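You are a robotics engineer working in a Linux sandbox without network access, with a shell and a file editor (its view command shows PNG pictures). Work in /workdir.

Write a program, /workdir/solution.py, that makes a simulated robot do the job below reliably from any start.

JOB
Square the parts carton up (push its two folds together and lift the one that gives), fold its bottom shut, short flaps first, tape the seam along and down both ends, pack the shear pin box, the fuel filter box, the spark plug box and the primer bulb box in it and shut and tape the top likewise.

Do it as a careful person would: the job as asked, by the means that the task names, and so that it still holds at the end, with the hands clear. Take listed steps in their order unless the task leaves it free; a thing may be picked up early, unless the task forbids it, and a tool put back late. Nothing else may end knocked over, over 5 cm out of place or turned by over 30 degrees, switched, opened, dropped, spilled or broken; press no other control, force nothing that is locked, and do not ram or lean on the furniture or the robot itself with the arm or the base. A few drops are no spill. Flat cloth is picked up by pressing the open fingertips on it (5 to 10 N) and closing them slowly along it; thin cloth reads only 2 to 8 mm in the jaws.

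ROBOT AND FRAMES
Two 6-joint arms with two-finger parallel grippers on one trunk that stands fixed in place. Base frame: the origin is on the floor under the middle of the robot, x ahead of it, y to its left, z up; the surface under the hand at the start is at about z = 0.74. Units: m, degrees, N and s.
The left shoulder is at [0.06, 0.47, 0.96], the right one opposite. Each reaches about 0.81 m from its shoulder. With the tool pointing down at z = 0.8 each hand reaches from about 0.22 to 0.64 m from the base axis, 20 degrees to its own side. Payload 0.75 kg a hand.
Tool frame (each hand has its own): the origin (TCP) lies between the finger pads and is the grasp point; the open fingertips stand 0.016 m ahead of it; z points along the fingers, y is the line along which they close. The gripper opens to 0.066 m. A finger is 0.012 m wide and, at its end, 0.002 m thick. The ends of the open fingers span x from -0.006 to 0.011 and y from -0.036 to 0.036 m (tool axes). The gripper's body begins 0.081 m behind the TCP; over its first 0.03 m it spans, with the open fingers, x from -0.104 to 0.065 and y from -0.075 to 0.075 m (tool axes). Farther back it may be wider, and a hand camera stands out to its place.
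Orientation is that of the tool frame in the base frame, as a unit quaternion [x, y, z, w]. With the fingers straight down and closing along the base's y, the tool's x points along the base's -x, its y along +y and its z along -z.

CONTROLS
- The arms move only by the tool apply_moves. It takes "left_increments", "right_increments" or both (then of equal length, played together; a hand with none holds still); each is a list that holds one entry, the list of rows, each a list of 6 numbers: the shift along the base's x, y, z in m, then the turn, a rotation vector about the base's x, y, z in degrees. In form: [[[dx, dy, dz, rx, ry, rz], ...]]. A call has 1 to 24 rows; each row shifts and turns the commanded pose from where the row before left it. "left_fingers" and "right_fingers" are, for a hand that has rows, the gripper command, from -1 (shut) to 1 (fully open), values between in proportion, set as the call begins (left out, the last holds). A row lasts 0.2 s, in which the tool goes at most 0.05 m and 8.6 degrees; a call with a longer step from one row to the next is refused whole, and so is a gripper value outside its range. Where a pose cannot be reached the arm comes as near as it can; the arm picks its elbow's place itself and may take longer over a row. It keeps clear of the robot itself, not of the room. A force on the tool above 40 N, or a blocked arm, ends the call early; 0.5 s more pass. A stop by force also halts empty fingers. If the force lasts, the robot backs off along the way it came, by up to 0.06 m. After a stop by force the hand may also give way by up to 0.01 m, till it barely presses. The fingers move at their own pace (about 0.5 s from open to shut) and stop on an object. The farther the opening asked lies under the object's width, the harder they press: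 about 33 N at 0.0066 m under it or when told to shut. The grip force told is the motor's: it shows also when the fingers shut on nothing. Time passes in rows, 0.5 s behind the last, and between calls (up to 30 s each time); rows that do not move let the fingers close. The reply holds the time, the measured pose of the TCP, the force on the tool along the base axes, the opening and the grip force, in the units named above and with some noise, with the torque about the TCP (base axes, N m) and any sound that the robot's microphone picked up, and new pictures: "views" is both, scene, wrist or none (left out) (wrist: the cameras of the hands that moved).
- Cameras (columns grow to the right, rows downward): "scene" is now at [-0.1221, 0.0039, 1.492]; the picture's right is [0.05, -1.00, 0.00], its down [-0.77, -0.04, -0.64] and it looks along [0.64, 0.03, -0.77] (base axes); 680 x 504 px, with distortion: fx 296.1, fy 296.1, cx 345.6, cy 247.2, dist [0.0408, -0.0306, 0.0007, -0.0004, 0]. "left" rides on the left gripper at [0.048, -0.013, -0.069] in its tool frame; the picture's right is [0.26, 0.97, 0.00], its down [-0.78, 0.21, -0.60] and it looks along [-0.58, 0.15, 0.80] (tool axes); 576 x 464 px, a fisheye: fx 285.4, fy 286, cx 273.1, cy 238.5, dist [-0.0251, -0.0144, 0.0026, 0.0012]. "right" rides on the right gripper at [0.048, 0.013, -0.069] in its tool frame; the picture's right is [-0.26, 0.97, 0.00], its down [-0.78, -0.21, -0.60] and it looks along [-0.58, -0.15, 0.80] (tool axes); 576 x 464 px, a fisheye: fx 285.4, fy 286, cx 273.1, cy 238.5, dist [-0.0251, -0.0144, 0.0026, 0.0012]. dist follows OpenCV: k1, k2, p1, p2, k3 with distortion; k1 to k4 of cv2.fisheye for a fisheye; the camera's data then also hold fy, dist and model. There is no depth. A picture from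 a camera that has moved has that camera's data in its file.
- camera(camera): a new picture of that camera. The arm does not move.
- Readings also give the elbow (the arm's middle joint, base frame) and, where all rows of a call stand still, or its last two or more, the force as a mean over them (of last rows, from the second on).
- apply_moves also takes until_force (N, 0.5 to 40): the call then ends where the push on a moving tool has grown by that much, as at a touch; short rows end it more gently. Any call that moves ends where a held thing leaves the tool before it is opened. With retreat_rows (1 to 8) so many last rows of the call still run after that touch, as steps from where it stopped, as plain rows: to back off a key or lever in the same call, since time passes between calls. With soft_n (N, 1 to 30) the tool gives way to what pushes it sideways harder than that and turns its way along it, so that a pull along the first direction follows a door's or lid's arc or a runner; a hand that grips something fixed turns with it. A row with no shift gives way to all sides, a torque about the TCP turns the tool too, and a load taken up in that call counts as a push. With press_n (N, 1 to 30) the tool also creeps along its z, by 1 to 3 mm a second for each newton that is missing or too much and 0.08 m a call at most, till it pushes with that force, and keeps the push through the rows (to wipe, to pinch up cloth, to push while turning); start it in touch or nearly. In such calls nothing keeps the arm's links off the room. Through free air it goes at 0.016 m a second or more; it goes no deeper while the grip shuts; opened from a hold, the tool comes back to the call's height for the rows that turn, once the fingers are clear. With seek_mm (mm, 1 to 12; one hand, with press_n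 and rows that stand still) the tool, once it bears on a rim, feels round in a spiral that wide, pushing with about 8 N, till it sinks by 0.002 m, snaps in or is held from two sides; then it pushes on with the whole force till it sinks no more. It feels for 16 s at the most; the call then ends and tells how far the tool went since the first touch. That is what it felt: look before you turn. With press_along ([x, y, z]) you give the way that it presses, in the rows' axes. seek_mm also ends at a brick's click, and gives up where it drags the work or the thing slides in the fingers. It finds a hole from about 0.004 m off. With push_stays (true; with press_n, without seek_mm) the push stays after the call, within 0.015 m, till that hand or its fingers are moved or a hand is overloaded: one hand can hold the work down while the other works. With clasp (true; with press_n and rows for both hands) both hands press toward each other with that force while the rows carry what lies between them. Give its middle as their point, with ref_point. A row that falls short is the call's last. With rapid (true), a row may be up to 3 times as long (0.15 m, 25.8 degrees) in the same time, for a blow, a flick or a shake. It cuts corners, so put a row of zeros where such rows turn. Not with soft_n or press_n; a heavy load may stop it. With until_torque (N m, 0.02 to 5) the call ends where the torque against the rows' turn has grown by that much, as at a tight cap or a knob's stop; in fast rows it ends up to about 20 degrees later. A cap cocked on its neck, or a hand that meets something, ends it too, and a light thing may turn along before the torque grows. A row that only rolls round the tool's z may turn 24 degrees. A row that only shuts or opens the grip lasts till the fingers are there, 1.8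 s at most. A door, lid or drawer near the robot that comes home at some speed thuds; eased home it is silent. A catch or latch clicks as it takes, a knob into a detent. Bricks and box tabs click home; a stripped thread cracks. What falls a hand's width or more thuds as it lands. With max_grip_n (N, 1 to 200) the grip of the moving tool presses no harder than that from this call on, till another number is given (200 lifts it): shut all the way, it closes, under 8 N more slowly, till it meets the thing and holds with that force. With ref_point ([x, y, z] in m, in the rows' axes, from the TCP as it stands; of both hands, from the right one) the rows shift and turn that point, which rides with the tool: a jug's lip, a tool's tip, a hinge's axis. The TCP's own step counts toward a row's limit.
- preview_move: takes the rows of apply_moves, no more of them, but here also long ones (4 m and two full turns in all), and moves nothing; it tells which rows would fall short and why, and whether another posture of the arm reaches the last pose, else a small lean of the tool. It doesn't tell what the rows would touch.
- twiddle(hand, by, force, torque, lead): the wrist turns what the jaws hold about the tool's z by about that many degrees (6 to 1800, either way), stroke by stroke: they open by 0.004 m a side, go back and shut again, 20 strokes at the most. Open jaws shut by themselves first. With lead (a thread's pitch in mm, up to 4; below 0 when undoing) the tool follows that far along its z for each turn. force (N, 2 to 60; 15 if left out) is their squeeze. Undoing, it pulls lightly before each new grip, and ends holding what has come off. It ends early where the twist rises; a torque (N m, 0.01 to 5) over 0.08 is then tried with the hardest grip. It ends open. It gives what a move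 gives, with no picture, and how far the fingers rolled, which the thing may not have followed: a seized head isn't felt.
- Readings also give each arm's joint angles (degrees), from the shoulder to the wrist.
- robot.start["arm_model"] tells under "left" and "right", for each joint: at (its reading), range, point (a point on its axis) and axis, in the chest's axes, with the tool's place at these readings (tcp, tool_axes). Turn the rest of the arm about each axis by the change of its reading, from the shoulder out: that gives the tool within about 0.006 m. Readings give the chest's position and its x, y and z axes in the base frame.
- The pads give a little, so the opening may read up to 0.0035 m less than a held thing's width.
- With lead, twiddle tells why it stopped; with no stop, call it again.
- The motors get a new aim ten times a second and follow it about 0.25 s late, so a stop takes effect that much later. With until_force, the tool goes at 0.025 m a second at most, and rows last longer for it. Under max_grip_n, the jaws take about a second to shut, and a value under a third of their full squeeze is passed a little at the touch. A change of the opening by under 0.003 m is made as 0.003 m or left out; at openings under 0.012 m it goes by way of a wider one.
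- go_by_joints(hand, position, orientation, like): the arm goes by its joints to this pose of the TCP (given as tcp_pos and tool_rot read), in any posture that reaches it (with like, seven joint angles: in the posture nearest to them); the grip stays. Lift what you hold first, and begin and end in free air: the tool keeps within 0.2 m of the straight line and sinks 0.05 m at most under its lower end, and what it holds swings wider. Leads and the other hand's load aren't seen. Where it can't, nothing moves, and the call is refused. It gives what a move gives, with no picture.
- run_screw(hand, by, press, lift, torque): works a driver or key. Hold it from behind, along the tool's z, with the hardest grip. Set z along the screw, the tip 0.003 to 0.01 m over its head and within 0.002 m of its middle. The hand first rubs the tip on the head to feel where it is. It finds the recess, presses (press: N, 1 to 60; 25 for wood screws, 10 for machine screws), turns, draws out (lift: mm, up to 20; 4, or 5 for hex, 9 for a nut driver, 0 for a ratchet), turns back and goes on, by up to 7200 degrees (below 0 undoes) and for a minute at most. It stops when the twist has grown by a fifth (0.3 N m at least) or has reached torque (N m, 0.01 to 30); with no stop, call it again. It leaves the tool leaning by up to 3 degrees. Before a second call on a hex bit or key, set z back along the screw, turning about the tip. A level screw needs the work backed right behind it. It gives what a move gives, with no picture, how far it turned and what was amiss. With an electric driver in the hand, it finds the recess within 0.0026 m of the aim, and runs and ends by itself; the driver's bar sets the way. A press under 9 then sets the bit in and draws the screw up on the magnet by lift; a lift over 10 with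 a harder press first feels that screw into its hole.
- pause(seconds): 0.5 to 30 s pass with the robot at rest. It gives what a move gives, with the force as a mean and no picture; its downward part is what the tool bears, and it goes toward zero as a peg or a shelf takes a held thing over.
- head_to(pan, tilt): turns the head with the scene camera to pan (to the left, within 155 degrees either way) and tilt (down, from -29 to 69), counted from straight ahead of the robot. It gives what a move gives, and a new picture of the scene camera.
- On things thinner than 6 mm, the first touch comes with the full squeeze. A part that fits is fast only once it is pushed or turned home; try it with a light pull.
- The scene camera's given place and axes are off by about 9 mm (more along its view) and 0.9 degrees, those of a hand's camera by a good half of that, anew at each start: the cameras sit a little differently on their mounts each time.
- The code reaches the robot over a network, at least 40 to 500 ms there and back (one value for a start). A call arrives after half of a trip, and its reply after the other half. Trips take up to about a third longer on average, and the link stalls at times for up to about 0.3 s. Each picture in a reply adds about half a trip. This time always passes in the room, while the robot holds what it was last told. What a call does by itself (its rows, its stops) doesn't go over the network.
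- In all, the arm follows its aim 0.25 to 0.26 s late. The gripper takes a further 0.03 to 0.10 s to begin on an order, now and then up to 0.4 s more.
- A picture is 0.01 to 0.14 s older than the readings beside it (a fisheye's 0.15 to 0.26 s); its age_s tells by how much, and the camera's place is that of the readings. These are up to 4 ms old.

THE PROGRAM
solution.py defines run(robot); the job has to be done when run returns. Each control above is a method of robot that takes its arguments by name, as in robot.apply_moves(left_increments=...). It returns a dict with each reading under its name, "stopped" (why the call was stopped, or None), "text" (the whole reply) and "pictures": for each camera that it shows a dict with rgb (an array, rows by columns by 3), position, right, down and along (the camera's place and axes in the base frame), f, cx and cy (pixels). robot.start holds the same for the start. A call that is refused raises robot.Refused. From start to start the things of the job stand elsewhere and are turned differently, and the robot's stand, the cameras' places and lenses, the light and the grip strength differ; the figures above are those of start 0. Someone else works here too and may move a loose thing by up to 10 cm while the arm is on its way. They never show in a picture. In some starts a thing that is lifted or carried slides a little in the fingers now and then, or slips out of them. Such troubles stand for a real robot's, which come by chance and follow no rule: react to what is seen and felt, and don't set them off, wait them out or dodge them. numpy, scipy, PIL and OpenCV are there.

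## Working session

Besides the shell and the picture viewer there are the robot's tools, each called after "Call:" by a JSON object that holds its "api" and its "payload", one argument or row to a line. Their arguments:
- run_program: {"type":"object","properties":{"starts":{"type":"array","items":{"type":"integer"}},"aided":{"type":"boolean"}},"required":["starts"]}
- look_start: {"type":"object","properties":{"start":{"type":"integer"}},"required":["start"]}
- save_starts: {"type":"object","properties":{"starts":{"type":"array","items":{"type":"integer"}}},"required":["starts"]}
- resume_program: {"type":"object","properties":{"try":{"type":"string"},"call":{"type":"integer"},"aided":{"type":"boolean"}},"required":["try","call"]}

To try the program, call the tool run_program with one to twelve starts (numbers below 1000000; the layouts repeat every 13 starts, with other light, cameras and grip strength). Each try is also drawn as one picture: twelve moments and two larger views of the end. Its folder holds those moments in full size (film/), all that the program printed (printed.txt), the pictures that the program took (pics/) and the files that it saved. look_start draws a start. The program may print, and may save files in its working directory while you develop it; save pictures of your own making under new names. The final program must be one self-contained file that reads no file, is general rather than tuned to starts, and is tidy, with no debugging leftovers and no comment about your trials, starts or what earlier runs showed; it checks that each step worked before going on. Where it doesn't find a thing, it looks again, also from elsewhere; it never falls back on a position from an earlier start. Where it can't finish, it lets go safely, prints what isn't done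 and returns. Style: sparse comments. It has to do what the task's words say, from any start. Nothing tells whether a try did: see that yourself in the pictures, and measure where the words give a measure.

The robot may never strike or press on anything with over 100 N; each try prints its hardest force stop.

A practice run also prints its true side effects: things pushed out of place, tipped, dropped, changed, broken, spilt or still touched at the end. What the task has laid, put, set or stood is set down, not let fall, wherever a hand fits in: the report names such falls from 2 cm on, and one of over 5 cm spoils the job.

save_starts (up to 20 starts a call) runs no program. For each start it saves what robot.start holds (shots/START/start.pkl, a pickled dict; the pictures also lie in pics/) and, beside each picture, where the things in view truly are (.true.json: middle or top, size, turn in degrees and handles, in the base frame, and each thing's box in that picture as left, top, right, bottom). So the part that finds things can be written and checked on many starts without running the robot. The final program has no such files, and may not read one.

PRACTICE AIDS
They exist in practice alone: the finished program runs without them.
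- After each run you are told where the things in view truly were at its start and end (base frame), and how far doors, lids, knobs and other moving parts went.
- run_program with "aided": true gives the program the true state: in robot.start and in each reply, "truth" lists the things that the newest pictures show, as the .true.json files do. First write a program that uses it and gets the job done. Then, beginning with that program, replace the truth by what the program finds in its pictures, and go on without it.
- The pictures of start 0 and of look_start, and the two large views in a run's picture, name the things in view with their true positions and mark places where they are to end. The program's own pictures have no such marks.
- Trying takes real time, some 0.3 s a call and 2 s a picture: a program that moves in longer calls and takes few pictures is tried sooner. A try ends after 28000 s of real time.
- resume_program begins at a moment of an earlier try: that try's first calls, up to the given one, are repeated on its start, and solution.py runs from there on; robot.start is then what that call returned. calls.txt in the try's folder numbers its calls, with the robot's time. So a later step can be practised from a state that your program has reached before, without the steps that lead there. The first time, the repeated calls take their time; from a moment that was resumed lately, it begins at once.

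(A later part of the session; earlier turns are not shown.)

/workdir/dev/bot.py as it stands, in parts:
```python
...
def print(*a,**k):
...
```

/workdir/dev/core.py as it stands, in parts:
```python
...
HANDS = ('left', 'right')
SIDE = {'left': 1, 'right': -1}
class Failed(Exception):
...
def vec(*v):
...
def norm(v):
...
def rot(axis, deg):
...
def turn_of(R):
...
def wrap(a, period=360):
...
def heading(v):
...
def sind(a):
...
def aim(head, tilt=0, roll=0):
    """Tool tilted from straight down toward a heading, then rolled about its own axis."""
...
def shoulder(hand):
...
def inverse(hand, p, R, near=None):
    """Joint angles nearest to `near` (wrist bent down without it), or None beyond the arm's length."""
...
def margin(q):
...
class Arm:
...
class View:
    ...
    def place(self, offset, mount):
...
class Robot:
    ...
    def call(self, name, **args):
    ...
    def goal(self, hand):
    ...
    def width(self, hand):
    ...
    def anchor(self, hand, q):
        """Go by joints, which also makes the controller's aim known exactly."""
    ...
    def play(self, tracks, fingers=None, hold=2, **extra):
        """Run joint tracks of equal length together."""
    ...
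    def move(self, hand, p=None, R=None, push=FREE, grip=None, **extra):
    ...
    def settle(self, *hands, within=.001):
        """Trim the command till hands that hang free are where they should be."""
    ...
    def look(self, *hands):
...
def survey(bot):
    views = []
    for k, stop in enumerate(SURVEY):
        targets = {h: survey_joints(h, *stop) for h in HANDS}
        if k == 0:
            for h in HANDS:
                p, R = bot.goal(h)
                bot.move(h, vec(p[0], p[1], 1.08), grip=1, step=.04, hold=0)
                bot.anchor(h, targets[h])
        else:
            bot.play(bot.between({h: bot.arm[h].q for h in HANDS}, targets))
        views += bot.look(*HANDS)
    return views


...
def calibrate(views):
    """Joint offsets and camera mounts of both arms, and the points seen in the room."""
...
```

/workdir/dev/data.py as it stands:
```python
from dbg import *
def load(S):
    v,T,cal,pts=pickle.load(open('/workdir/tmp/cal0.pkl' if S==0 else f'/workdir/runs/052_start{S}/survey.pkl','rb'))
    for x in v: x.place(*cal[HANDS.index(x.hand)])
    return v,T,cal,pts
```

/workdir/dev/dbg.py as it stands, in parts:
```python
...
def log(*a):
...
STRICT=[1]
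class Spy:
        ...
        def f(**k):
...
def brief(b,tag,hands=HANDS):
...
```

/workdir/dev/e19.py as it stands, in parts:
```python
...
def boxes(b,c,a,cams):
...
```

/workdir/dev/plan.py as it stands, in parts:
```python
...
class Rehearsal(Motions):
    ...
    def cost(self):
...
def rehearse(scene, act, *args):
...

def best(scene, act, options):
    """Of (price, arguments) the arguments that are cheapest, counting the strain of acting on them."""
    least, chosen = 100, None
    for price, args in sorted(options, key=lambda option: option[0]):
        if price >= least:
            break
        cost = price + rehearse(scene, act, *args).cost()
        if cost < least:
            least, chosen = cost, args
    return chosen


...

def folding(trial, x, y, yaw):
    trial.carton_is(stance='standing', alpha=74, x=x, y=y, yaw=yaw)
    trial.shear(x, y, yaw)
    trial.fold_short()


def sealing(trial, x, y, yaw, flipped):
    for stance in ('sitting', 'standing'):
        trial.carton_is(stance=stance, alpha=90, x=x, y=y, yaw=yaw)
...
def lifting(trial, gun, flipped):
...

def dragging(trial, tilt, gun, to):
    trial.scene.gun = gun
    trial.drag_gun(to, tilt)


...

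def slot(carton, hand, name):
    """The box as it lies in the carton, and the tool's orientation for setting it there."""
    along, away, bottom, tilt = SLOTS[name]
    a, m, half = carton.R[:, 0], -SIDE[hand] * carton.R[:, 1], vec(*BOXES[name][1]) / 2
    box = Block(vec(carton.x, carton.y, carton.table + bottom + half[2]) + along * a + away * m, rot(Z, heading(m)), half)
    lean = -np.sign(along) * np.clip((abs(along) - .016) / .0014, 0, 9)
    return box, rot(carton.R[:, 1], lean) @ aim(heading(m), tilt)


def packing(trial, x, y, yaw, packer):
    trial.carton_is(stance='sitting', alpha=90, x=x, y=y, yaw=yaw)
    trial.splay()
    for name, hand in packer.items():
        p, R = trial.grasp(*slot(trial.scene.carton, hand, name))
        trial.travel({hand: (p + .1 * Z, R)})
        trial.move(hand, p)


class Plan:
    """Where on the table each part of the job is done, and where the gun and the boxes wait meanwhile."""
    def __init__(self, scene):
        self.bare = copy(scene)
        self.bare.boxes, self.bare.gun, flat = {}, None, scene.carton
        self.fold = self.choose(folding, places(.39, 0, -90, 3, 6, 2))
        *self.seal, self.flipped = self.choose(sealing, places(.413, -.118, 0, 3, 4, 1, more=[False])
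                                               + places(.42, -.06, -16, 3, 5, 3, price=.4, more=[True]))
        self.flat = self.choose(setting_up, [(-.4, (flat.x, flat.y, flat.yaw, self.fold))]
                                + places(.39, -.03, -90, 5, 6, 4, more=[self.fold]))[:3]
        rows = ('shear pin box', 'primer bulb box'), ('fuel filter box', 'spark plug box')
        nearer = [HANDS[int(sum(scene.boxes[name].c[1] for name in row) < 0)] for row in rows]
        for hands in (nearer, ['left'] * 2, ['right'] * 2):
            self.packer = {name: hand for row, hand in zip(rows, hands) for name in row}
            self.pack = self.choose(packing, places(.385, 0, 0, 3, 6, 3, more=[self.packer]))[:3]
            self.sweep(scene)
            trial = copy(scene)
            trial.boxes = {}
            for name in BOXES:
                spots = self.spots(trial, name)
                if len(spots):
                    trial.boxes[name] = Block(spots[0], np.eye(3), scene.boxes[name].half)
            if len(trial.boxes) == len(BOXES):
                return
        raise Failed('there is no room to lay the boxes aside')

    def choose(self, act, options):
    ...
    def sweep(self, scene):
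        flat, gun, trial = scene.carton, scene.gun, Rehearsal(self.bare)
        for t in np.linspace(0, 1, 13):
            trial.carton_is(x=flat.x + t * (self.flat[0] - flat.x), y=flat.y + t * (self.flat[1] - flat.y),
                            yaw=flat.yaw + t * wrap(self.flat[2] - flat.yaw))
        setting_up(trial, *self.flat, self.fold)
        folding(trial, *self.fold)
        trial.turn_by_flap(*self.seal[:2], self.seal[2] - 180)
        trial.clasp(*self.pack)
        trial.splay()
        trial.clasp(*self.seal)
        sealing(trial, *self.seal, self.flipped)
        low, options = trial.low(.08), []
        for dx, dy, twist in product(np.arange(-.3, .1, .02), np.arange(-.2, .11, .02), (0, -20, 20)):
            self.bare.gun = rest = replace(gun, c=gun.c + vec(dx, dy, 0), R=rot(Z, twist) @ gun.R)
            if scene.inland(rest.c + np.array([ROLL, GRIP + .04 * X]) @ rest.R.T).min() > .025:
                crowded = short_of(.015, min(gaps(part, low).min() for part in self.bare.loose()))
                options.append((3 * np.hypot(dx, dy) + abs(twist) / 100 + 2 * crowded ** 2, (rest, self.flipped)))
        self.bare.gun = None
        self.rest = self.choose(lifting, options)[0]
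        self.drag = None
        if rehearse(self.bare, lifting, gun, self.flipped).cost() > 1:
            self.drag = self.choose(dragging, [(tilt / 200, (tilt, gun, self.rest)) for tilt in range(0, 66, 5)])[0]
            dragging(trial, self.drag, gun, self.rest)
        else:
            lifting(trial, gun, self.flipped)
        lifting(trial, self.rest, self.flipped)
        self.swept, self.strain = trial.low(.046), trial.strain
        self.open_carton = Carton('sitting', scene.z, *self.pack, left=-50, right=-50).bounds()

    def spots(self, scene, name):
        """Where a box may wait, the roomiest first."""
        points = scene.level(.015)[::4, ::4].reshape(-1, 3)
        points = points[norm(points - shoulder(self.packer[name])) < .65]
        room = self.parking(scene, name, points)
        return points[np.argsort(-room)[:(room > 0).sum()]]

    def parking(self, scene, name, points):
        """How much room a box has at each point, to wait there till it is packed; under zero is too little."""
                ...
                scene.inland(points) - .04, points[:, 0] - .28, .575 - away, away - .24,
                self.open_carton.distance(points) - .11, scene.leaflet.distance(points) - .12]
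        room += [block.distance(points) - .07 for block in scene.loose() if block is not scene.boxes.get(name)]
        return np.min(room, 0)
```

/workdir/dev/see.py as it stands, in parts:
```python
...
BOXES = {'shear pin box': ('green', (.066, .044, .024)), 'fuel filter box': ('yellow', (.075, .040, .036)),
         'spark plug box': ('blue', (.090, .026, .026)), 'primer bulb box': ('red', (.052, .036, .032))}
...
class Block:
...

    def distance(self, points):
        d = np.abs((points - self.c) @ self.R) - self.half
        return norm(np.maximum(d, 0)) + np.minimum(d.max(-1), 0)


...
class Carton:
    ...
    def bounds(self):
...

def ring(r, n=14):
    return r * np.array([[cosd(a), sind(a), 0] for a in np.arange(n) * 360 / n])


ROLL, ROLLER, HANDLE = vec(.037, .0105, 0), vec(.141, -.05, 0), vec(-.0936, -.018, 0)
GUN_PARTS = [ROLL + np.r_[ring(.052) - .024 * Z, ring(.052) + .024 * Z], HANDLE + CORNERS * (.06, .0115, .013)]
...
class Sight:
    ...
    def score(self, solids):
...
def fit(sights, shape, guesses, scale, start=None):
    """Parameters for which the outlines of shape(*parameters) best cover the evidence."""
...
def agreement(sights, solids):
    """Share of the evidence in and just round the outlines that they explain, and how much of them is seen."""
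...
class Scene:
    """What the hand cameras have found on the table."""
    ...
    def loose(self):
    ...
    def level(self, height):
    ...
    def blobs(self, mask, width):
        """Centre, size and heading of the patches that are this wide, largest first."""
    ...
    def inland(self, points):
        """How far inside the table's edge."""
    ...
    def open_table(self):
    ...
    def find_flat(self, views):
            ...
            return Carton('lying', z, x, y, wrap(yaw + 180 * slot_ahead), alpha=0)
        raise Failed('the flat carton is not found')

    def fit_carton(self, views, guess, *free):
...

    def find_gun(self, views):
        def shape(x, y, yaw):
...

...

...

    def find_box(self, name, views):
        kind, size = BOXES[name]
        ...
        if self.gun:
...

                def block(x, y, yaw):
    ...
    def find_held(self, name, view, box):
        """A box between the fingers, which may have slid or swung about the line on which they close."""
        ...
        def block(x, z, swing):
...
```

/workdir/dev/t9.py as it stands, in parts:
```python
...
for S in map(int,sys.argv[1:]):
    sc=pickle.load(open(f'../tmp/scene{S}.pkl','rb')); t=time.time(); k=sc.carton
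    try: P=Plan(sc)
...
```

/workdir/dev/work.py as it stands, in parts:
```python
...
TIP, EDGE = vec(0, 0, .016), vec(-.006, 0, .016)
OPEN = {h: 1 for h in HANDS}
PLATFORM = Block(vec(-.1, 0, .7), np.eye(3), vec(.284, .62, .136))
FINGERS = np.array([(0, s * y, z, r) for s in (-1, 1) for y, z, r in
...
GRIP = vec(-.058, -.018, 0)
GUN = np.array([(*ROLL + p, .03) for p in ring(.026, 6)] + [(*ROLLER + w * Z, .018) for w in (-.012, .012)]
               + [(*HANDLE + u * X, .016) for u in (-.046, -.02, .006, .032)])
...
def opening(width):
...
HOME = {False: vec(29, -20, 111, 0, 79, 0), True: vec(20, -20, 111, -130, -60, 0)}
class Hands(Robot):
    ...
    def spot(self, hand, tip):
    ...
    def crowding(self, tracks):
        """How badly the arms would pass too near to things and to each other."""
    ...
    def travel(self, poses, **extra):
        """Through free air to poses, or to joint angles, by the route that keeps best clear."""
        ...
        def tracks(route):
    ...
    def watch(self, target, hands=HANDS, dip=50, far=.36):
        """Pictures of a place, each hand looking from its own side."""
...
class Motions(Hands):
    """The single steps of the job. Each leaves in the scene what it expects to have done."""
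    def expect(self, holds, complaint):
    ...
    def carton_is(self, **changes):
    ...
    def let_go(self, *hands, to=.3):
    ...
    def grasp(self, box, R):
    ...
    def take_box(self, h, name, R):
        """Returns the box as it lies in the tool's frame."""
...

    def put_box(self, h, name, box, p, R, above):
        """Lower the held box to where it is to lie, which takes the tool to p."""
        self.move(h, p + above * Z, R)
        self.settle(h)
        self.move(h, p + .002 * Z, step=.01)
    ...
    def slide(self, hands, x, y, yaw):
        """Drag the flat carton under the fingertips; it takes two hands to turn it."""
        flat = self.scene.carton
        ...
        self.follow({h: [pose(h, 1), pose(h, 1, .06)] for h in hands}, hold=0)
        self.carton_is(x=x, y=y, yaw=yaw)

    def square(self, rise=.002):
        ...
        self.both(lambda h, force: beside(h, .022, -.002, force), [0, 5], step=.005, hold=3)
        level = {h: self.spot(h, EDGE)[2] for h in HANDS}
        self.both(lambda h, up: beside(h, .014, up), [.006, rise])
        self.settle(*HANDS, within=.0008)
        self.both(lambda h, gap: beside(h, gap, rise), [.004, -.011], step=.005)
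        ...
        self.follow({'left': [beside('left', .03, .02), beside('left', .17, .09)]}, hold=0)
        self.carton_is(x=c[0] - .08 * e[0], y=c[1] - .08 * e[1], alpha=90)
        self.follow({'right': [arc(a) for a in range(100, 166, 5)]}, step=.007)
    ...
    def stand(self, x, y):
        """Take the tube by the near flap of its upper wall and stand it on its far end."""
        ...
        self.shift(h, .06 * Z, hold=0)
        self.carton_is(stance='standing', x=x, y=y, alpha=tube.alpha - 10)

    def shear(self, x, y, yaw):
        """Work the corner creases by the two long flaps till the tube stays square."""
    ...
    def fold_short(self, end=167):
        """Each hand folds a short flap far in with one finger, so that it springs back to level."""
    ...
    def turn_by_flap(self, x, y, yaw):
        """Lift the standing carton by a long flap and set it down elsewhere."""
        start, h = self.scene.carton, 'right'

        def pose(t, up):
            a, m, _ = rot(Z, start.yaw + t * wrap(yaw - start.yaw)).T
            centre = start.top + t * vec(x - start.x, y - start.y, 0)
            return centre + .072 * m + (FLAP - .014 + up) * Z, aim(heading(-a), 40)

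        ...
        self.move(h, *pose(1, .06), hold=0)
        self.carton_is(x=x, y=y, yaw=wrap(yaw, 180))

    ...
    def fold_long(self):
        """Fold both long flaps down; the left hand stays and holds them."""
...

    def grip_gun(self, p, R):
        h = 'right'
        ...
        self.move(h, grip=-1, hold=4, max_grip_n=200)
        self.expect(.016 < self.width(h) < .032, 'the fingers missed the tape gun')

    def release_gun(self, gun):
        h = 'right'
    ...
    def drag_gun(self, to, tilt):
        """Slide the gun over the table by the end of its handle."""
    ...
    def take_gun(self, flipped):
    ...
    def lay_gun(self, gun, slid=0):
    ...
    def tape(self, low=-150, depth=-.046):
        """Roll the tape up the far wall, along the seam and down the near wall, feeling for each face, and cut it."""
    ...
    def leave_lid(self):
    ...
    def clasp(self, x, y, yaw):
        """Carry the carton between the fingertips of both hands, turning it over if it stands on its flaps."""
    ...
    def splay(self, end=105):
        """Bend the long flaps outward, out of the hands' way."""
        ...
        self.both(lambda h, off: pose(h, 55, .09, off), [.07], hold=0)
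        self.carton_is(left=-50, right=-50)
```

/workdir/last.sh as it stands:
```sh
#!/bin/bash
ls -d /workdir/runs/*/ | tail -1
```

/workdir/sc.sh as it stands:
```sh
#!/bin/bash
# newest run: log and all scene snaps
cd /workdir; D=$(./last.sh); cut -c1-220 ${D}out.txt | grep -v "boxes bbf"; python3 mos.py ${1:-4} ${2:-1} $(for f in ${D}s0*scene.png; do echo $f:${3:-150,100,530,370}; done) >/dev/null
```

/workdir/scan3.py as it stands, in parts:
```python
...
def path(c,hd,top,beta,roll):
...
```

```bash
cd /workdir/dev; cp -r . /workdir/tmp/dev_backup_1 2>/dev/null
python3 - <<'EOF'
import re
def sub(f,a,b,n=1):
    s=open(f).read(); assert s.count(a)>=1,(f,a); open(f,'w').write(s.replace(a,b) if n==0 else s.replace(a,b,n))
# see: shared gun fit, helpers
sub('see.py','''    def distance(self, points):
''','''    def turned(self, angle):
        return replace(self, R=rot(Z, angle) @ self.R)

    def near(self, other, within, angle):
        return norm(self.c - other.c) < within and abs(wrap(self.yaw - other.yaw)) < angle

    def distance(self, points):
''')
sub('see.py','''def ring(r, n=14):''','''def lying_gun(x, y, yaw, z):
    return [vec(x, y, z + .029) + part @ rot(Z, yaw).T for part in GUN_PARTS]


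def ring(r, n=14):''')
s=open('see.py').read()
a=s.index('    def find_gun(self, views):'); b=s.index('    def find_box(')
s=s[:a]+'''    def fit_gun(self, sights, guess):
        x, y, yaw = fit(sights, lambda *t: lying_gun(*t, self.z), [guess], (.01, .01, 4))
        share, seen = agreement(sights, lying_gun(x, y, yaw, self.z))
        if share > .7 and seen > .3:
            return Block(vec(x, y, self.z + .029), rot(Z, yaw), vec(.154, .063, .029))

    def find_gun(self, views):
        def about_roll(x, y, yaw):
            return (*(vec(x, y, 0) - rot(Z, yaw) @ ROLL)[:2], yaw)

        for c, _, _ in self.blobs((self.plan(views, 'gun', .04) > 0) & self.open_table(), .06):
            sights = self.sights(views, vec(*c, self.z + .03), .24, 'gun')
            c = fit(sights, lambda x, y: lying_gun(*about_roll(x, y, 0), self.z)[:1], [c], (.02, .02))
            gun = self.fit_gun(sights, max((about_roll(*c, yaw) for yaw in range(-180, 180, 5)),
                                           key=lambda g: sum(s.score(lying_gun(*g, self.z)) for s in sights)))
            if gun:
                return gun

'''+s[b:]
s=s.replace("""        raise Failed('the flat carton is not found')
""","")
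open('see.py','w').write(s)
# work
sub('work.py','''        level = {h: self.spot(h, EDGE)[2] for h in HANDS}
''','''        level = {h: self.spot(h, EDGE)[2] for h in HANDS}
        self.scene.z = np.clip(np.mean([level[h] - .012 * sind(tilt[h]) for h in HANDS]), flat.table - .004, flat.table + .005)
''')
sub('work.py',"self.carton_is(x=c[0] - .08 * e[0], y=c[1] - .08 * e[1], alpha=90)","self.carton_is(table=self.scene.z, x=c[0] - .08 * e[0], y=c[1] - .08 * e[1], alpha=90)")
sub('work.py','''    def put_box(self, h, name, box, p, R, above):
        """Lower the held box to where it is to lie, which takes the tool to p."""
        self.move(h, p + above * Z, R)
''','''    def holding(self, inhand, box):
        """The tool pose that brings a held box to this place."""
        R = box.R @ inhand.R.T
        return box.c - R @ inhand.c, R

    def put_box(self, h, name, inhand, box, above):
        p, R = self.holding(inhand, box)
        self.move(h, p + above * Z, R)
''')
# plan
sub('plan.py','''    trial.fold_short()


def sealing''','''    trial.fold_short()
    trial.turn_by_flap(x, y, yaw - 10)


def sealing''')
s=open('plan.py').read()
a=s.index('        self.drag = None'); b=s.index('        lifting(trial, self.rest')
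s=s[:a]+'''        if not self.rest.near(gun, .01, 5):
            dragging(trial, *self.choose(dragging, drags(gun, self.rest)))
'''+s[b:]
s=s.replace('''def dragging(trial, tilt, gun, to):
    trial.scene.gun = gun
    trial.drag_gun(to, tilt)
''','''def dragging(trial, gun, to, tilt):
    trial.scene.gun = gun
    trial.drag_gun(to, tilt)


def drags(gun, to):
    return [(tilt / 200, (gun, to, tilt)) for tilt in range(0, 66, 5)]


def taking(trial, hand, name, box, R):
    trial.scene.boxes[name] = box
    trial.travel({hand: (trial.grasp(box, R)[0] + HOVER * Z, R)})
    return trial.take_box(hand, name, R)


def shifting(trial, hand, name, box, R, to):
    trial.put_box(hand, name, taking(trial, hand, name, box, R), to, .05)
''')
s=s.replace("options.append((3 * np.hypot(dx, dy) + abs(twist) / 100 + 2 * crowded ** 2, (rest, self.flipped)))",
"moved = 3 * np.hypot(dx, dy) + abs(twist) / 100\n                options.append((moved + .2 * (moved > .01) + 2 * crowded ** 2, (rest, self.flipped)))")
s=s.replace('''def slot(carton, hand, name):''','''def slot(carton, hand, name, half):''')
s=s.replace("a, m, half = carton.R[:, 0], -SIDE[hand] * carton.R[:, 1], vec(*BOXES[name][1]) / 2","a, m = carton.R[:, 0], -SIDE[hand] * carton.R[:, 1]")
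s=s.replace("trial.grasp(*slot(trial.scene.carton, hand, name))","trial.grasp(*slot(trial.scene.carton, hand, name, vec(*BOXES[name][1]) / 2))")
open('plan.py','w').write(s)
sub('work.py',"OPEN = {h: 1 for h in HANDS}\n","OPEN, HOVER = {h: 1 for h in HANDS}, .08\n")
s=open('work.py').read()
a=s.index('    def grip_gun(self, p, R):'); b=s.index('    def release_gun')
s=s[:a]+'''    def gun_is_there(self):
        return True

    def grip_gun(self, p, R):
        h = 'right'
        self.travel({h: (p + HOVER * Z, R)}, fingers={h: 1})
        self.expect(self.gun_is_there(), 'the tape gun has been moved')
        self.scene.gun = None
        self.move(h, p + .03 * Z)
        self.settle(h)
        self.move(h, p, step=.01)
        self.move(h, grip=-1, hold=4, max_grip_n=200)
        self.expect(.016 < self.width(h) < .032, 'the fingers missed the tape gun')

'''+s[b:]
open('work.py','w').write(s)
sub('core.py','''        if k == 0:
            for h in HANDS:
                p, R = bot.goal(h)
                bot.move(h, vec(p[0], p[1], 1.08), grip=1, step=.04, hold=0)
                bot.anchor(h, targets[h])
''','''        if k == 0:
            for h in HANDS:
                p, R = bot.goal(h)
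                bot.move(h, vec(p[0], p[1], 1.08), grip=1, step=.04, hold=0)
                bot.anchor(h, targets[h])
''')
EOF
cat > job.py <<'EOF'
from plan import *

# ---------------------------------------------------------------- the job


class Job(Motions):
    """The steps in their order, each looked at before and after, and tried again where it has not worked."""
    plan = gun_place = None

    def steps(self):
        return [('finding the things', self.get_ready),
                *((f'laying the {name} aside', self.park, name) for name in BOXES),
                ('laying the tape gun ready', lambda: self.bring_gun(self.plan.rest)),
                ('drawing the flat carton up', self.line_up),
                ('squaring the carton', self.open_up),
                ('standing the carton up', self.stand_up),
                ('making the carton stay square', self.true_up),
                ('folding the short bottom flaps', self.shut_short),
                ('turning the carton for taping', self.turn_round),
                ('shutting and taping the bottom', self.seal),
                ('turning the carton over', lambda: self.carry(self.plan.pack)),
                ('spreading the top flaps', self.spread),
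                *((f'packing the {name}', self.pack, name) for name in BOXES),
                ('moving the carton for taping', lambda: self.carry(self.plan.seal)),
                ('folding the short top flaps', self.shut_short),
                ('shutting and taping the top', self.seal),
                ('putting the tape gun back', lambda: self.bring_gun(self.gun_place)),
                ('taking the hands away', self.go_home, *HANDS)]

    def until(self, done, act, tries=3, hands=HANDS):
        trouble = 'it does not come out right'
        for left in range(tries, -1, -1):
            if done():
                return
            self.expect(left, trouble)
            try:
                act()
            except Failed as failure:
                trouble = str(failure)
                print('trying again:', trouble)
                self.withdraw(*hands)

    def withdraw(self, *hands):
        """After a mishap: let go, rise, and take up the controller's aim anew."""
        for h in hands:
            arm = self.arm[h]
            self.held[h], arm.load = GUN[:0], Arm.load
            for _ in range(3):
                try:
                    self.let_go(h, to=opening(self.width(h) + .012))
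                    p, R = self.goal(h)
                    q = inverse(h, p + np.clip(self.scene.z + .28 - p[2], .02, .2) * Z, R, arm.q)
                    self.play(self.between({h: arm.q}, {h: q if margin(q) > 0 else arm.q - vec(0, 18, 0, 0, 0, 0)}))
                    self.anchor(h, arm.q)
                    break
                except Stopped:
                    pass

    def search(self, find, what, near, views=None, hands=HANDS):
        """Look for a thing where it is expected, then from other sides, then all over the table."""
        found = find(views) if views else None
        places = [(near, 50), (near, 70)] + [(vec(x, y, self.scene.z), 50) for x in (.38, .58) for y in (-.35, 0, .35)]
        for target, dip in places:
            if found:
                return found
            views = self.watch(target, hands, dip)
            found = find(views) if views else None
        self.expect(found, f'the {what} is not found')
        return found

    def see_box(self, name, views=None):
        was = self.scene.boxes.get(name)
        near = was.c if was else vec(.45, 0, self.scene.z)
        box = self.search(lambda views: self.scene.find_box(name, views), name, near, views, self.facing(near))
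        self.scene.boxes[name] = box.turned(180) if was and box.R[:, 0] @ was.R[:, 0] < 0 else box
        return self.scene.boxes[name]

    def facing(self, point):
        return [h for h in HANDS if SIDE[h] * point[1] > -.15]

    def see_gun(self, views=None):
        near = self.scene.gun or self.plan and self.plan.rest
        self.scene.gun = self.search(self.scene.find_gun, 'tape gun', near.c if near else vec(.45, -.35, self.scene.z),
                                     views, ['right'])
        return self.scene.gun

    def gun_is_there(self):
        gun = self.scene.gun
        seen = self.scene.fit_gun(self.scene.sights(self.look('right'), gun.c + gun.R @ GRIP, .2, 'gun'), (*gun.c[:2], gun.yaw))
        return seen and seen.near(gun, .008, 4)

    def see_carton(self, *free, hands=HANDS):
        def find(views):
            carton, share = self.scene.fit_carton(views, self.scene.carton, *free)
            return carton if share > .8 else None

        self.scene.carton = self.search(find, 'carton', self.scene.carton.c, None, hands)
        return self.scene.carton

    def carton_at(self, place, *free, within=.015, angle=6):
        carton = self.see_carton(*free)
        return norm(carton.c[:2] - place[:2]) < within and abs(wrap(carton.yaw - place[2])) < angle

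    def get_ready(self):
        views = survey(self)
        self.take_stock(views, *calibrate(views))

    def take_stock(self, views, calibration, points):
        for h, (offset, mount) in zip(HANDS, calibration):
            arm = self.arm[h]
            arm.offset, arm.mount, arm.q = offset, mount, arm.q + offset
        scene = self.scene = Scene(views, points)
        scene.carton = self.search(scene.find_flat, 'flat carton', vec(.4, 0, scene.z), views)
        scene.z = scene.carton.table
        self.gun_place = self.see_gun(views)
        for name in BOXES:
            self.see_box(name, views)
        self.plan = Plan(scene)

    def fetch(self, hand, name, box, R):
        """Take a box after a last look from just above it."""
        self.scene.boxes[name] = box
        self.travel({hand: (self.grasp(box, R)[0] + HOVER * Z, R)}, fingers={hand: 1})
        seen = self.see_box(name, self.look(hand))
        self.expect(seen.near(box, .015, 15), f'the {name} has been moved')
        try:
            return self.take_box(hand, name, seen.R @ box.R.T @ R)
        finally:
            self.scene.boxes[name] = seen

    def packing_grip(self, name, carton):
        hand, box = self.plan.packer[name], self.scene.boxes[name]
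        to, R = slot(carton, hand, name, box.half)
        return best(self.scene, taking, [(0, (hand, name, b, b.R @ to.R.T @ R)) for b in (box, box.turned(180))], .5)

    def park(self, name):
        """Lay a box where it is out of the way and can be taken as it is to lie in the carton."""
        def parked():
            box = self.see_box(name)
            return self.plan.parking(self.scene, name, box.c[None])[0] > -.006 and self.packing_grip(name, self.plan.open_carton)

        def shift():
            hand, _, box, R, to = self.plan.shift(self.scene, name)
            inhand = self.fetch(hand, name, box, R)
            del self.scene.boxes[name]
            try:
                p, R = self.holding(inhand, to)
                self.shift(hand, .04 * Z, hold=0)
                self.travel({hand: (p + .08 * Z, R)}, hold=0)
                self.put_box(hand, name, inhand, to, .05)
            finally:
                self.scene.boxes[name] = to

        self.until(parked, shift, 5)

    def bring_gun(self, to):
        def drag():
            chosen = best(self.scene, dragging, drags(self.scene.gun, to))
            self.expect(chosen, 'the tape gun is out of reach')
            self.drag_gun(*chosen[1:])

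        self.until(lambda: self.see_gun().near(to, .018, 8), drag)

    def line_up(self):
        x, y, yaw = self.plan.flat

        def stroke():
            flat = self.scene.carton
            twist = np.clip(wrap(yaw - flat.yaw), -60, 60)
            ways = [(0, (HANDS, x, y, flat.yaw + twist)), (1, (HANDS, x, y, flat.yaw))]
            ways += [(2, ([h], (x + flat.x) / 2, (y + flat.y) / 2, flat.yaw)) for h in HANDS]
            chosen = best(self.scene, Motions.slide, ways)
            self.expect(chosen, 'the flat carton is out of reach')
            self.slide(*chosen)

        self.until(lambda: self.carton_at(self.plan.flat), stroke, 8)

    def open_up(self):
        self.until(lambda: self.scene.carton.alpha and self.see_carton('alpha').alpha > 60, self.square)

    def stand_up(self):
        self.until(lambda: self.scene.carton.stance == 'standing' and self.see_carton('alpha'),
                   lambda: self.stand(*self.plan.fold[:2]))

    def true_up(self):
        self.shear(*self.plan.fold)
        self.until(lambda: self.see_carton('alpha').alpha > 84, lambda: self.shear(*self.plan.fold))

    def shut_short(self):
        self.fold_short()
        self.until(lambda: self.see_carton('short', 'left', 'right').short > 65, self.fold_short)

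    def turn_round(self):
        x, y, yaw = self.plan.seal
        self.turn_by_flap(x, y, yaw - 180)
        self.until(lambda: self.carton_at(self.plan.seal, 'left', 'right'), lambda: self.turn_by_flap(x, y, yaw - 180))

    def seal(self):
        self.fold_long()
        self.see_carton(hands=['right'])
        self.until(lambda: len(self.held['right']), lambda: (self.see_gun(), self.take_gun(self.plan.flipped)), hands=['right'])
        self.heard = []
        slid = self.tape()
        print(self.heard, slid)
        self.lay_gun(self.plan.rest)
        self.leave_lid()
        self.see_carton('left', 'right')

    def carry(self, place):
        self.clasp(*place)
        self.until(lambda: self.carton_at(place, 'short', 'left', 'right'), lambda: self.clasp(*place))

    def spread(self):
        def spread():
            carton = self.see_carton('left', 'right')
            return max(carton.left, carton.right) < -25

        self.splay()
        self.until(spread, self.splay)

    def pack(self, name):
        hand = self.plan.packer[name]
        carton = self.scene.carton
        self.see_box(name)
        _, _, box, R = self.packing_grip(name, carton)
        inhand = self.fetch(hand, name, box, R)
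        del self.scene.boxes[name]
        to = slot(carton, hand, name, box.half)[0]
        self.shift(hand, .05 * Z, hold=0)
        p, R = self.holding(inhand, to)
        self.travel({hand: (p + .17 * Z, rot(R[:, 1], -20) @ R)})
        view, = self.look(hand)
        tool, turned = view.tool
        seen = self.scene.find_held(name, view, Block(tool + turned @ inhand.c, turned @ inhand.R, inhand.half))
        print(name, seen and ((seen.c - tool) @ turned - inhand.c).round(4), seen and turn_of(seen.R @ (turned @ inhand.R).T).round(1))
        self.put_box(hand, name, inhand, to, .1)
        del self.scene.boxes[name]
        self.see_carton('left', 'right')
EOF
python3 - <<'EOF'
s=open('plan.py').read()
s=s.replace('''def best(scene, act, options):''','''def best(scene, act, options, least=100):''').replace("    least, chosen = 100, None\n","    chosen = None\n")
s=s.replace("left=-50, right=-50).bounds()","left=-50, right=-50)").replace("self.open_carton.distance(points)","self.open_carton.bounds().distance(points)")
s+='''
    def shift(self, scene, name):
        """How to move a box to a place to wait, or with the other hand to where its packer reaches it."""
        box, packer = scene.boxes[name], self.packer[name]
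        grips = [(tilt / 200 + abs(lean) / 25, b, rot(b.R[:, 0], lean) @ aim(b.yaw, tilt))
                 for b in (box, box.turned(180)) for tilt in range(0, 61, 15) for lean in (0, -15, 15)]
        points = scene.level(.015)[::6, ::6].reshape(-1, 3)
        free = np.min([block.distance(points) for block in (scene.leaflet, scene.carton.bounds(), *scene.loose())], 0) > .05
        points = points[free & (scene.inland(points) > .04)]
        between = points[np.argsort(np.max([norm(points - shoulder(h)) for h in HANDS], 0))[:6]]
        for hand, spots in ((packer, self.spots(scene, name)[:12:3]), (HANDS[packer == 'left'], between)):
            costs = [price + rehearse(scene, taking, hand, name, b, R).cost() for price, b, R in grips]
            ways = [(costs[i] + .05 * k + abs(twist) / 100,
                     (hand, name, *grips[i][1:], Block(vec(*p[:2], box.c[2]), rot(Z, heading(p - shoulder(hand)) + twist), box.half)))
                    for i in np.argsort(costs)[:5] for k, p in enumerate(spots) for twist in (0, -40, 40)]
            chosen = best(scene, shifting, ways, 3)
            if chosen:
                return chosen
        raise Failed(f'the {name} is out of reach')
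'''
open('plan.py','w').write(s)
EOF
cat > drive.py <<'EOF'
"""dev driver: CFG file decides where to resume; checkpoints after each step"""
import glob,traceback,sys
from dbg import *
import job,plan,work,see
from job import *
STRICT.clear()
def f3(c): return f"{c.stance[:3]} ({c.x*1e3:.0f},{c.y*1e3:.0f},{c.yaw:.1f}) a{c.alpha:.0f} s{c.short:.0f} l{c.left:.0f} r{c.right:.0f}"
job.print=lambda *a: log('   >',*a)
_fc=Scene.fit_carton
BOT=[None]
def fit_carton(self,views,guess,*free):
    c,s=_fc(self,views,guess,*free); b=BOT[0]; T=b.api.truth
    short=lambda n:''.join(w[0] for w in n.split())
    log(f'   [{b.api.n}] fit {f3(c)} d({(c.x-guess.x)*1e3:.0f},{(c.y-guess.y)*1e3:.0f},{c.yaw-guess.yaw:.1f}) q{s:.2f} |',' '.join(f"{short(n)}={t['now']:.0f}" for n,t in sorted(T.items()) if 'now' in t and round(t['now'])!=0 and n[0]!='f' or n.startswith('front') and 'now' in t and round(t['now'])))
    pickle.dump((views,guess,free,c,dict(T)),open(f'fit{b.api.n:04d}.pkl','wb'))
    return c,s
Scene.fit_carton=fit_carton
def run(robot):
    cfg=json.load(open('/workdir/dev/cfg.json')); b=BOT[0]=Job(Spy(robot)); first=0
    S=int(os.getcwd().split('start')[-1].split('_')[0])
    if cfg.get('cal'):
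        d='/workdir/runs/009_start0' if S==0 else f'/workdir/runs/052_start{S}'
        b.arm,b.api.n,b.api.truth,_=pickle.load(open(d+'/ck_cal.pkl','rb'))
        from data import load
        v,T,cal,pts=load(S)
        for h in HANDS: b.arm[h].q=b.arm[h].q-b.arm[h].offset
        b.take_stock(v,cal,pts); first=1; save(b,1)
    elif cfg.get('run'):
        first=cfg['step']; st,b.api.n,b.api.truth=pickle.load(open(glob.glob(f"/workdir/runs/{cfg['run']}_*/ck{first:02d}.pkl")[0],'rb'))
        b.__dict__.update(st)
        if cfg.get('replan'): exec(cfg['replan'])
    try:
        for i,(what,act,*args) in enumerate(b.steps()):
            if i<first: continue
            if i>=cfg.get('stop',99): break
            act(*args); save(b,i+1,what)
            if cfg.get('snap',1) and i>0 and (i>=6 or cfg.get('snap')==2): shot(b,f'{i:02d}')
    except Exception as e:
        log('FAILED',what,'|',e,'|',' < '.join(f'{t.name}:{t.lineno}' for t in traceback.extract_tb(e.__traceback__)[::-1][:5])); shot(b,'fail'); brief(b,'at')
def shot(b,tag):
    from PIL import Image
    Image.fromarray(b.api.camera(camera='scene')['pictures']['scene']['rgb']).save(f's{b.api.n:04d}_{tag}_scene.png')
def save(b,i,what=''):
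    b.call('pause',seconds=.5)
    pickle.dump(({k:v for k,v in b.__dict__.items() if k not in('api','reply')},b.api.n,b.api.truth),open(f'ck{i:02d}.pkl','wb'))
    log(f"ck{i} call {b.api.n} t={b.reply['t']:.0f} done {what}")
    if i==1:
        P=b.plan; f=lambda p:f'({p[0]:.3f},{p[1]:.3f},{p[2]:.0f})'
        log('   flat',f(P.flat),'fold',f(P.fold),'seal',f(P.seal),'B'*P.flipped,'pack',f(P.pack),''.join(h[0] for h in P.packer.values()),'rest',((P.rest.c-b.gun_place.c)[:2]*100).round().astype(int),{k:round(float(v),1) for k,v in P.strain.items() if v>.3})
EOF
cd /workdir; cat > solution.py <<'EOF'
import sys; sys.path.insert(0,'/workdir/dev')
from drive import run
EOF
cat > cfg.sh <<'EOF'
#!/bin/bash
# cfg.sh cal [stop] | cfg.sh RUN STEP [stop] | cfg.sh new [snap]
if [ "$1" = cal ]; then echo "{\"cal\":1,\"stop\":${2:-99}}"; elif [ "$1" = new ]; then echo "{\"snap\":${2:-1}}"; else echo "{\"run\":\"$1\",\"step\":$2,\"stop\":${3:-99}}"; fi > /workdir/dev/cfg.json
EOF
chmod +x cfg.sh; ./cfg.sh cal; cd dev; python3 -c "import drive"; ls /workdir/runs/009_start0/*.pkl; tail -3 /workdir/runs/009_start0/calls.txt
```

```text
/workdir/runs/009_start0/ck_cal.pkl
/workdir/runs/009_start0/survey.pkl
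44 62.2 s camera
45 62.4 s camera
46 67.4 s pause
```

Call:
{"api": "resume_program", "payload": {
  "try": "009_start0",
  "call": 46,
  "aided": true
}}

```text
start 0: the program crashed; ended at 67 s after 0 calls; force stops 0; side effects: none; picture: runs/053_start0/film.png
truly, at the start (base frame, m): shear pin box middle [0.334, -0.263, 0.752], turned -90.0 degrees; parts carton inside top [0.304, 0.028, 0.813], turned -89.0 degrees; fuel filter box middle [0.548, 0.179, 0.758], turned 134.0 degrees; spark plug box middle [0.325, 0.206, 0.753], turned 172.0 degrees; primer bulb box middle [0.612, -0.16, 0.756], turned -104.0 degrees; parts carton back wall middle [0.348, -0.111, 0.751], turned to 178.0 degrees (shut 90.0, open 0.0); parts carton back bottom flap middle [0.264, -0.112, 0.751], turned to 0.0 degrees (shut 90.0, open 0.0); parts carton back top flap middle [0.431, -0.11, 0.751], turned to 0.0 degrees (shut 90.0, open 0.0); parts carton left wall middle [0.346, 0.059, 0.748], turned to 2.0 degrees (shut 90.0, open 0.0); parts carton left bottom flap middle [0.266, 0.058, 0.748], turned to 0.0 degrees (shut 90.0, open 0.0); parts carton front bottom flap middle [0.262, 0.028, 0.742], turned to 0.0 degrees (shut 90.0, open 0.0); parts carton front top flap middle [0.43, 0.03, 0.742], turned to 0.0 degrees (shut 90.0, open 0.0); parts carton left top flap middle [0.426, 0.06, 0.748], turned to 0.0 degrees (shut 90.0, open 0.0); red tape gun middle [0.445, -0.406, 0.769], turned 10.0 degrees
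truly, at the end (base frame, m): shear pin box middle [0.334, -0.263, 0.752], turned -90.0 degrees; parts carton inside top [0.304, 0.028, 0.813], turned -89.0 degrees; fuel filter box middle [0.548, 0.179, 0.758], turned 134.0 degrees; spark plug box middle [0.325, 0.206, 0.753], turned 172.0 degrees; primer bulb box middle [0.612, -0.16, 0.756], turned -104.0 degrees; red tape gun middle [0.445, -0.406, 0.769], turned 10.0 degrees; parts carton back top flap middle [0.431, -0.11, 0.751], turned to 0.0 degrees (shut 90.0, open 0.0); parts carton back wall middle [0.348, -0.111, 0.751], turned to 178.0 degrees (shut 90.0, open 0.0); parts carton back bottom flap middle [0.264, -0.112, 0.751], turned to 0.0 degrees (shut 90.0, open 0.0); parts carton left top flap middle [0.426, 0.06, 0.748], turned to 0.0 degrees (shut 90.0, open 0.0); parts carton left wall middle [0.346, 0.059, 0.748], turned to 2.0 degrees (shut 90.0, open 0.0); parts carton left bottom flap middle [0.266, 0.058, 0.748], turned to 0.0 degrees (shut 90.0, open 0.0); parts carton front top flap middle [0.43, 0.03, 0.742], turned to 0.0 degrees (shut 90.0, open 0.0); parts carton front bottom flap middle [0.262, 0.028, 0.742], turned to 0.0 degrees (shut 90.0, open 0.0)
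truly, parts that move: parts carton back wall turns from 90 (shut) to 0 (open) degrees: 178 at the start, 178 to 178 on the way, 178 at the end; parts carton back bottom flap turns from 90 (shut) to 0 (open) degrees: 0 at the start, 0 to 0 on the way, 0 at the end; parts carton back top flap turns from 90 (shut) to 0 (open) degrees: 0 at the start, 0 to 0 on the way, 0 at the end; parts carton left wall turns from 90 (shut) to 0 (open) degrees: 2 at the start, 2 to 2 on the way, 2 at the end; parts carton left bottom flap turns from 90 (shut) to 0 (open) degrees: 0 at the start, 0 to 0 on the way, 0 at the end; parts carton front bottom flap turns from 90 (shut) to 0 (open) degrees: 0 at the start, 0 to 0 on the way, 0 at the end; parts carton front top flap turns from 90 (shut) to 0 (open) degrees: 0 at the start, 0 to 0 on the way, 0 at the end; parts carton left top flap turns from 90 (shut) to 0 (open) degrees: 0 at the start, 0 to 0 on the way, 0 at the end
Traceback (most recent call last):
  File "/workdir/dev/drive.py", line 27, in run
    b.take_stock(v,cal,pts); first=1; save(b,1)
    ~~~~~~~~~~~~^^^^^^^^^^^
  File "/workdir/dev/job.py", line 118, in take_stock
    self.plan = Plan(scene)
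                ~~~~^^^^^^^
  File "/workdir/dev/plan.py", line 199, in __init__
    self.sweep(scene)
    ~~~~~~~~~~^^^^^^^
  File "/workdir/dev/plan.py", line 223, in sweep
    trial.turn_by_flap(*self.seal[:2], self.seal[2] - 180)
    ~~~~~~~~~~~~~~~~~~^^^^^^^^^^^^^^^^^^^^^^^^^^^^^^^^^^^^
  File "/workdir/dev/work.py", line 321, in turn_by_flap
    self.travel({'left': HOME[False], h: pose(0, .06)}, fingers={h: .5}, hold=0)
    ~~~~~~~~~~~^^^^^^^^^^^^^^^^^^^^^^^^^^^^^^^^^^^^^^^^^^^^^^^^^^^^^^^^^^^^^^^^^
  File "/workdir/dev/plan.py", line 58, in travel
    self.arm[h].q = self.angles(h, to)
                    ~~~~~~~~~~~^^^^^^^
  File "/workdir/dev/work.py", line 81, in angles
    return solve(hand, *to[:2], self.arm[hand].flipped) if isinstance(to, tuple) else to
           ~~~~~^^^^^^^^^^^^^^^^^^^^^^^^^^^^^^^^^^^^^^^
  File "/workdir/dev/work.py", line 39, in solve
    raise Failed(f'the {hand} hand does not reach {np.round(p, 3)}')
core.Failed: the right hand does not reach [0.319 0.013 1.024]
```

```bash
cd /workdir; ./sc.sh
```

```text
cut: /workdir/runs/053_start0/out.txt: No such file or directory
Traceback (most recent call last):
  File "/workdir/mos.py", line 7, in <module>
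    f,*c=a.split(':'); f=sorted(__import__('glob').glob(f))[-1]; m=Image.open(f).convert('RGB')
                         ~~~~~~~~~~~~~~~~~~~~~~~~~~~~~~~~~~^^^^
IndexError: list index out of range
```

```bash
cd /workdir/dev; cat > ed.py <<'EOF'
def sub(f,a,b,n=1):
    s=open(f).read(); assert s.count(a)>=1,(f,a); open(f,'w').write(s.replace(a,b) if n==0 else s.replace(a,b,n))
def cut(f,a,b,new):
    s=open(f).read(); i=s.index(a); j=s.index(b,i+1) if b else len(s); open(f,'w').write(s[:i]+new+s[j:])
EOF
python3 - <<'EOF'
from ed import *
sub('work.py','''        start, h = self.scene.carton, 'right'

        def pose(t, up):
            a, m, _ = rot(Z, start.yaw + t * wrap(yaw - start.yaw)).T
''','''        start, h = self.scene.carton, 'right'
        first, last = wrap(vec(start.yaw, yaw) + 135, 180) - 135

        def pose(t, up):
            a, m, _ = rot(Z, first + t * (last - first)).T
''')
sub('work.py',"self.carton_is(x=x, y=y, yaw=wrap(yaw, 180))","self.carton_is(x=x, y=y, yaw=yaw)")
sub('plan.py',"def folding(trial, x, y, yaw):","def folding(trial, x, y, yaw, seal):")
sub('plan.py',"trial.turn_by_flap(x, y, yaw - 10)","trial.turn_by_flap(*seal)")
sub('plan.py',"        self.fold = self.choose(folding, places(.39, 0, -90, 3, 6, 2))\n","")
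sub('plan.py',"        self.flat = self.choose(","        self.fold = self.choose(folding, places(.39, 0, -90, 3, 6, 2, more=[self.seal]))[:3]\n        self.flat = self.choose(")
sub('plan.py',"""        folding(trial, *self.fold)
        trial.turn_by_flap(*self.seal[:2], self.seal[2] - 180)
""","""        folding(trial, *self.fold, self.seal)
""")
cut('job.py',"    def turn_round(self):","    def seal(",'''    def turn_round(self):
        self.turn_by_flap(*self.plan.seal)
        self.until(lambda: self.carton_at(self.plan.seal, 'left', 'right'), lambda: self.turn_by_flap(*self.plan.seal))

''')
sub('drive.py','''    if cfg.get('cal'):''','''    try: go(b,cfg,S)
    except Exception as e:
        log('FAILED',WHAT[0],'|',e,'|',' < '.join(f'{t.name}:{t.lineno}' for t in traceback.extract_tb(e.__traceback__)[::-1][:6])); shot(b,'fail'); brief(b,'at')
WHAT=['']
def go(b,cfg,S):
    first=0
    if cfg.get('cal'):''')
cut('drive.py','''    try:
        for i,''','def shot','''    for i,(what,act,*args) in enumerate(b.steps()):
        if i<first: continue
        if i>=cfg.get('stop',99): break
        WHAT[0]=what; act(*args); save(b,i+1,what)
        if cfg.get('snap',1) and i>0 and (i>=6 or cfg.get('snap')==2): shot(b,f'{i:02d}')
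''')
EOF
cat > dry2.py <<'EOF'
"""offline pass through the job with perfect perception"""
import sys,traceback
from data import *
import job
from job import *
job.print=lambda *a: builtins.print('   >',*a)
class Dry(Job):
    def __init__(s,scene):
        s.scene=scene; s.arm={h:Arm(h) for h in HANDS}; s.held={h:GUN[:0] for h in HANDS}; s.heard=[]; s.worst=(0,''); s.n=0
        for h in HANDS: s.arm[h].q=HOME[False]
    def play(s,tracks,*a,**k):
        import inspect
        if inspect.stack()[1].function=='travel':
            c=s.crowding(tracks)
            if c>s.worst[0]: s.worst=(round(c,1),inspect.stack()[2].function)
        for h,t in tracks.items(): s.arm[h].q=np.array(t[-1][:6]); assert margin(s.arm[h].q)>0,(h,s.arm[h].q)
        s.n+=1
    def anchor(s,h,q): s.arm[h].q=q
    def pose(s,h): return s.goal(h)
    def width(s,h): return 0.03
    def settle(s,*a,**k): pass
    def expect(s,ok,why):
        if not ok and not any(w in why for w in('missed','jams')): raise Failed(why)
    def look(s,*h): return h
    def gun_is_there(s): return True
    def see_box(s,name,views=None):
        if views is None: assert s.watch(s.scene.boxes[name].c,s.facing(s.scene.boxes[name].c))
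        return s.scene.boxes[name]
    def see_gun(s,views=None): assert s.watch(s.scene.gun.c,['right']); return s.scene.gun
    def see_carton(s,*free,hands=HANDS): assert len(s.watch(s.scene.carton.c,hands))==len(hands); return s.scene.carton
    def see_held(s,h,name,inhand): return inhand
    def taped(s): return True
    def put_box(s,h,name,inhand,box,above):
        if above<.09: builtins.print('     ',h,name,'to',box.c[:2].round(2),round(box.yaw))
        super().put_box(h,name,inhand,box,above)
    def slide(s,*a): builtins.print('      slide',a[0],np.round(a[1:],2)); super().slide(*a)
    def drag_gun(s,to,tilt): builtins.print('      drag',tilt); super().drag_gun(to,tilt)
for S in map(int,sys.argv[1:]):
    sc=pickle.load(open(f'../tmp/scene{S}.pkl','rb')); b=Dry(sc); t=time.time(); builtins.print('layout',S)
    try:
        f=f'../tmp/plan{S}.pkl'
        if os.path.exists(f) and not os.environ.get('NEW'): b.plan=pickle.load(open(f,'rb'))
        else:
            b.plan=P=Plan(sc); pickle.dump(b.plan,open(f,'wb')); g=lambda p:f'({p[0]:.3f},{p[1]:.3f},{p[2]:.0f})'
            builtins.print('   flat',g(P.flat),'fold',g(P.fold),'seal',g(P.seal),'B'*P.flipped,'pack',g(P.pack),''.join(h[0] for h in P.packer.values()),'rest',((P.rest.c-sc.gun.c)[:2]*100).round().astype(int),{k:round(float(v),1) for k,v in P.strain.items() if v>.3})
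        b.gun_place=sc.gun
        for what,act,*args in b.steps()[1:]:
            b.worst=(0,''); act(*args)
            if b.worst[0]>2: builtins.print('    crowd',what,b.worst)
    except Exception as e:
        builtins.print('FAILED',what,'|',e,'|',' < '.join(f'{t.name}:{t.lineno}' for t in traceback.extract_tb(e.__traceback__)[::-1][:6]))
    builtins.print(f'   {time.time()-t:.0f}s {b.n} plays')
EOF
python3 - <<'EOF'
from ed import *
cut('job.py',"        view, = self.look(hand)\n","        self.put_box(hand, name, inhand, to, .1)","        inhand = self.see_held(hand, name, inhand)\n")
sub('job.py',"    def facing(self, point):",'''    def see_held(self, hand, name, inhand):
        view, = self.look(hand)
        p, R = view.tool
        seen = self.scene.find_held(name, view, Block(p + R @ inhand.c, R @ inhand.R, inhand.half))
        print(name, seen and ((seen.c - p) @ R - inhand.c).round(4), seen and turn_of(R.T @ seen.R @ inhand.R.T).round(1))
        return inhand

    def facing(self, point):''')
EOF
NEW=1 python3 dry2.py 0
```

```text
layout 0
   flat (0.354,-0.046,-90) fold (0.390,0.000,-90) seal (0.398,-0.138,0)  pack (0.385,0.000,0) rrll rest [ 2 -6] {'table': 1.3}
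      right shear pin box to [ 0.39 -0.63] -26
      left fuel filter box to [0.47 0.47] 0
      left spark plug box to [0.53 0.31] -19
      right primer bulb box to [ 0.56 -0.25] 24
      drag 0
   > [] 0.0040000000000004025
   > [] 0.0040000000000004025
      drag 0
   8s 269 plays
```

```bash
cd /workdir/dev; python3 - <<'EOF'
from ed import *
sub('plan.py','''        """Where a box may wait, the roomiest first."""
        points = scene.level(.015)[::4, ::4].reshape(-1, 3)
        points = points[norm(points - shoulder(self.packer[name])) < .65]
        room = self.parking(scene, name, points)
        return points[np.argsort(-room)[:(room > 0).sum()]]
''','''        """Where a box may wait, the near and roomy places first."""
        points = scene.level(.015)[::4, ::4].reshape(-1, 3)
        points = points[norm(points - shoulder(self.packer[name])) < .65]
        room = self.parking(scene, name, points)
        return points[room > 0][np.argsort((norm(points - near) - 10 * np.minimum(room, .025))[room > 0])]
''')
sub('plan.py',"def spots(self, scene, name):","def spots(self, scene, name, near):")
sub('plan.py',"self.spots(trial, name)","self.spots(trial, name, scene.boxes[name].c)")
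sub('plan.py',"self.spots(scene, name)[:12:3]","self.spots(scene, name, box.c)[:20:4]")
EOF
python3 dry2.py 0
```

```text
layout 0
      right shear pin box to [ 0.55 -0.25] 24
      left fuel filter box to [0.56 0.25] -24
      left spark plug box to [0.34 0.36] -21
      right primer bulb box to [ 0.39 -0.63] -26
      drag 0
   > [] 0.0040000000000004025
   > [] 0.0040000000000004025
      drag 0
   3s 269 plays
```

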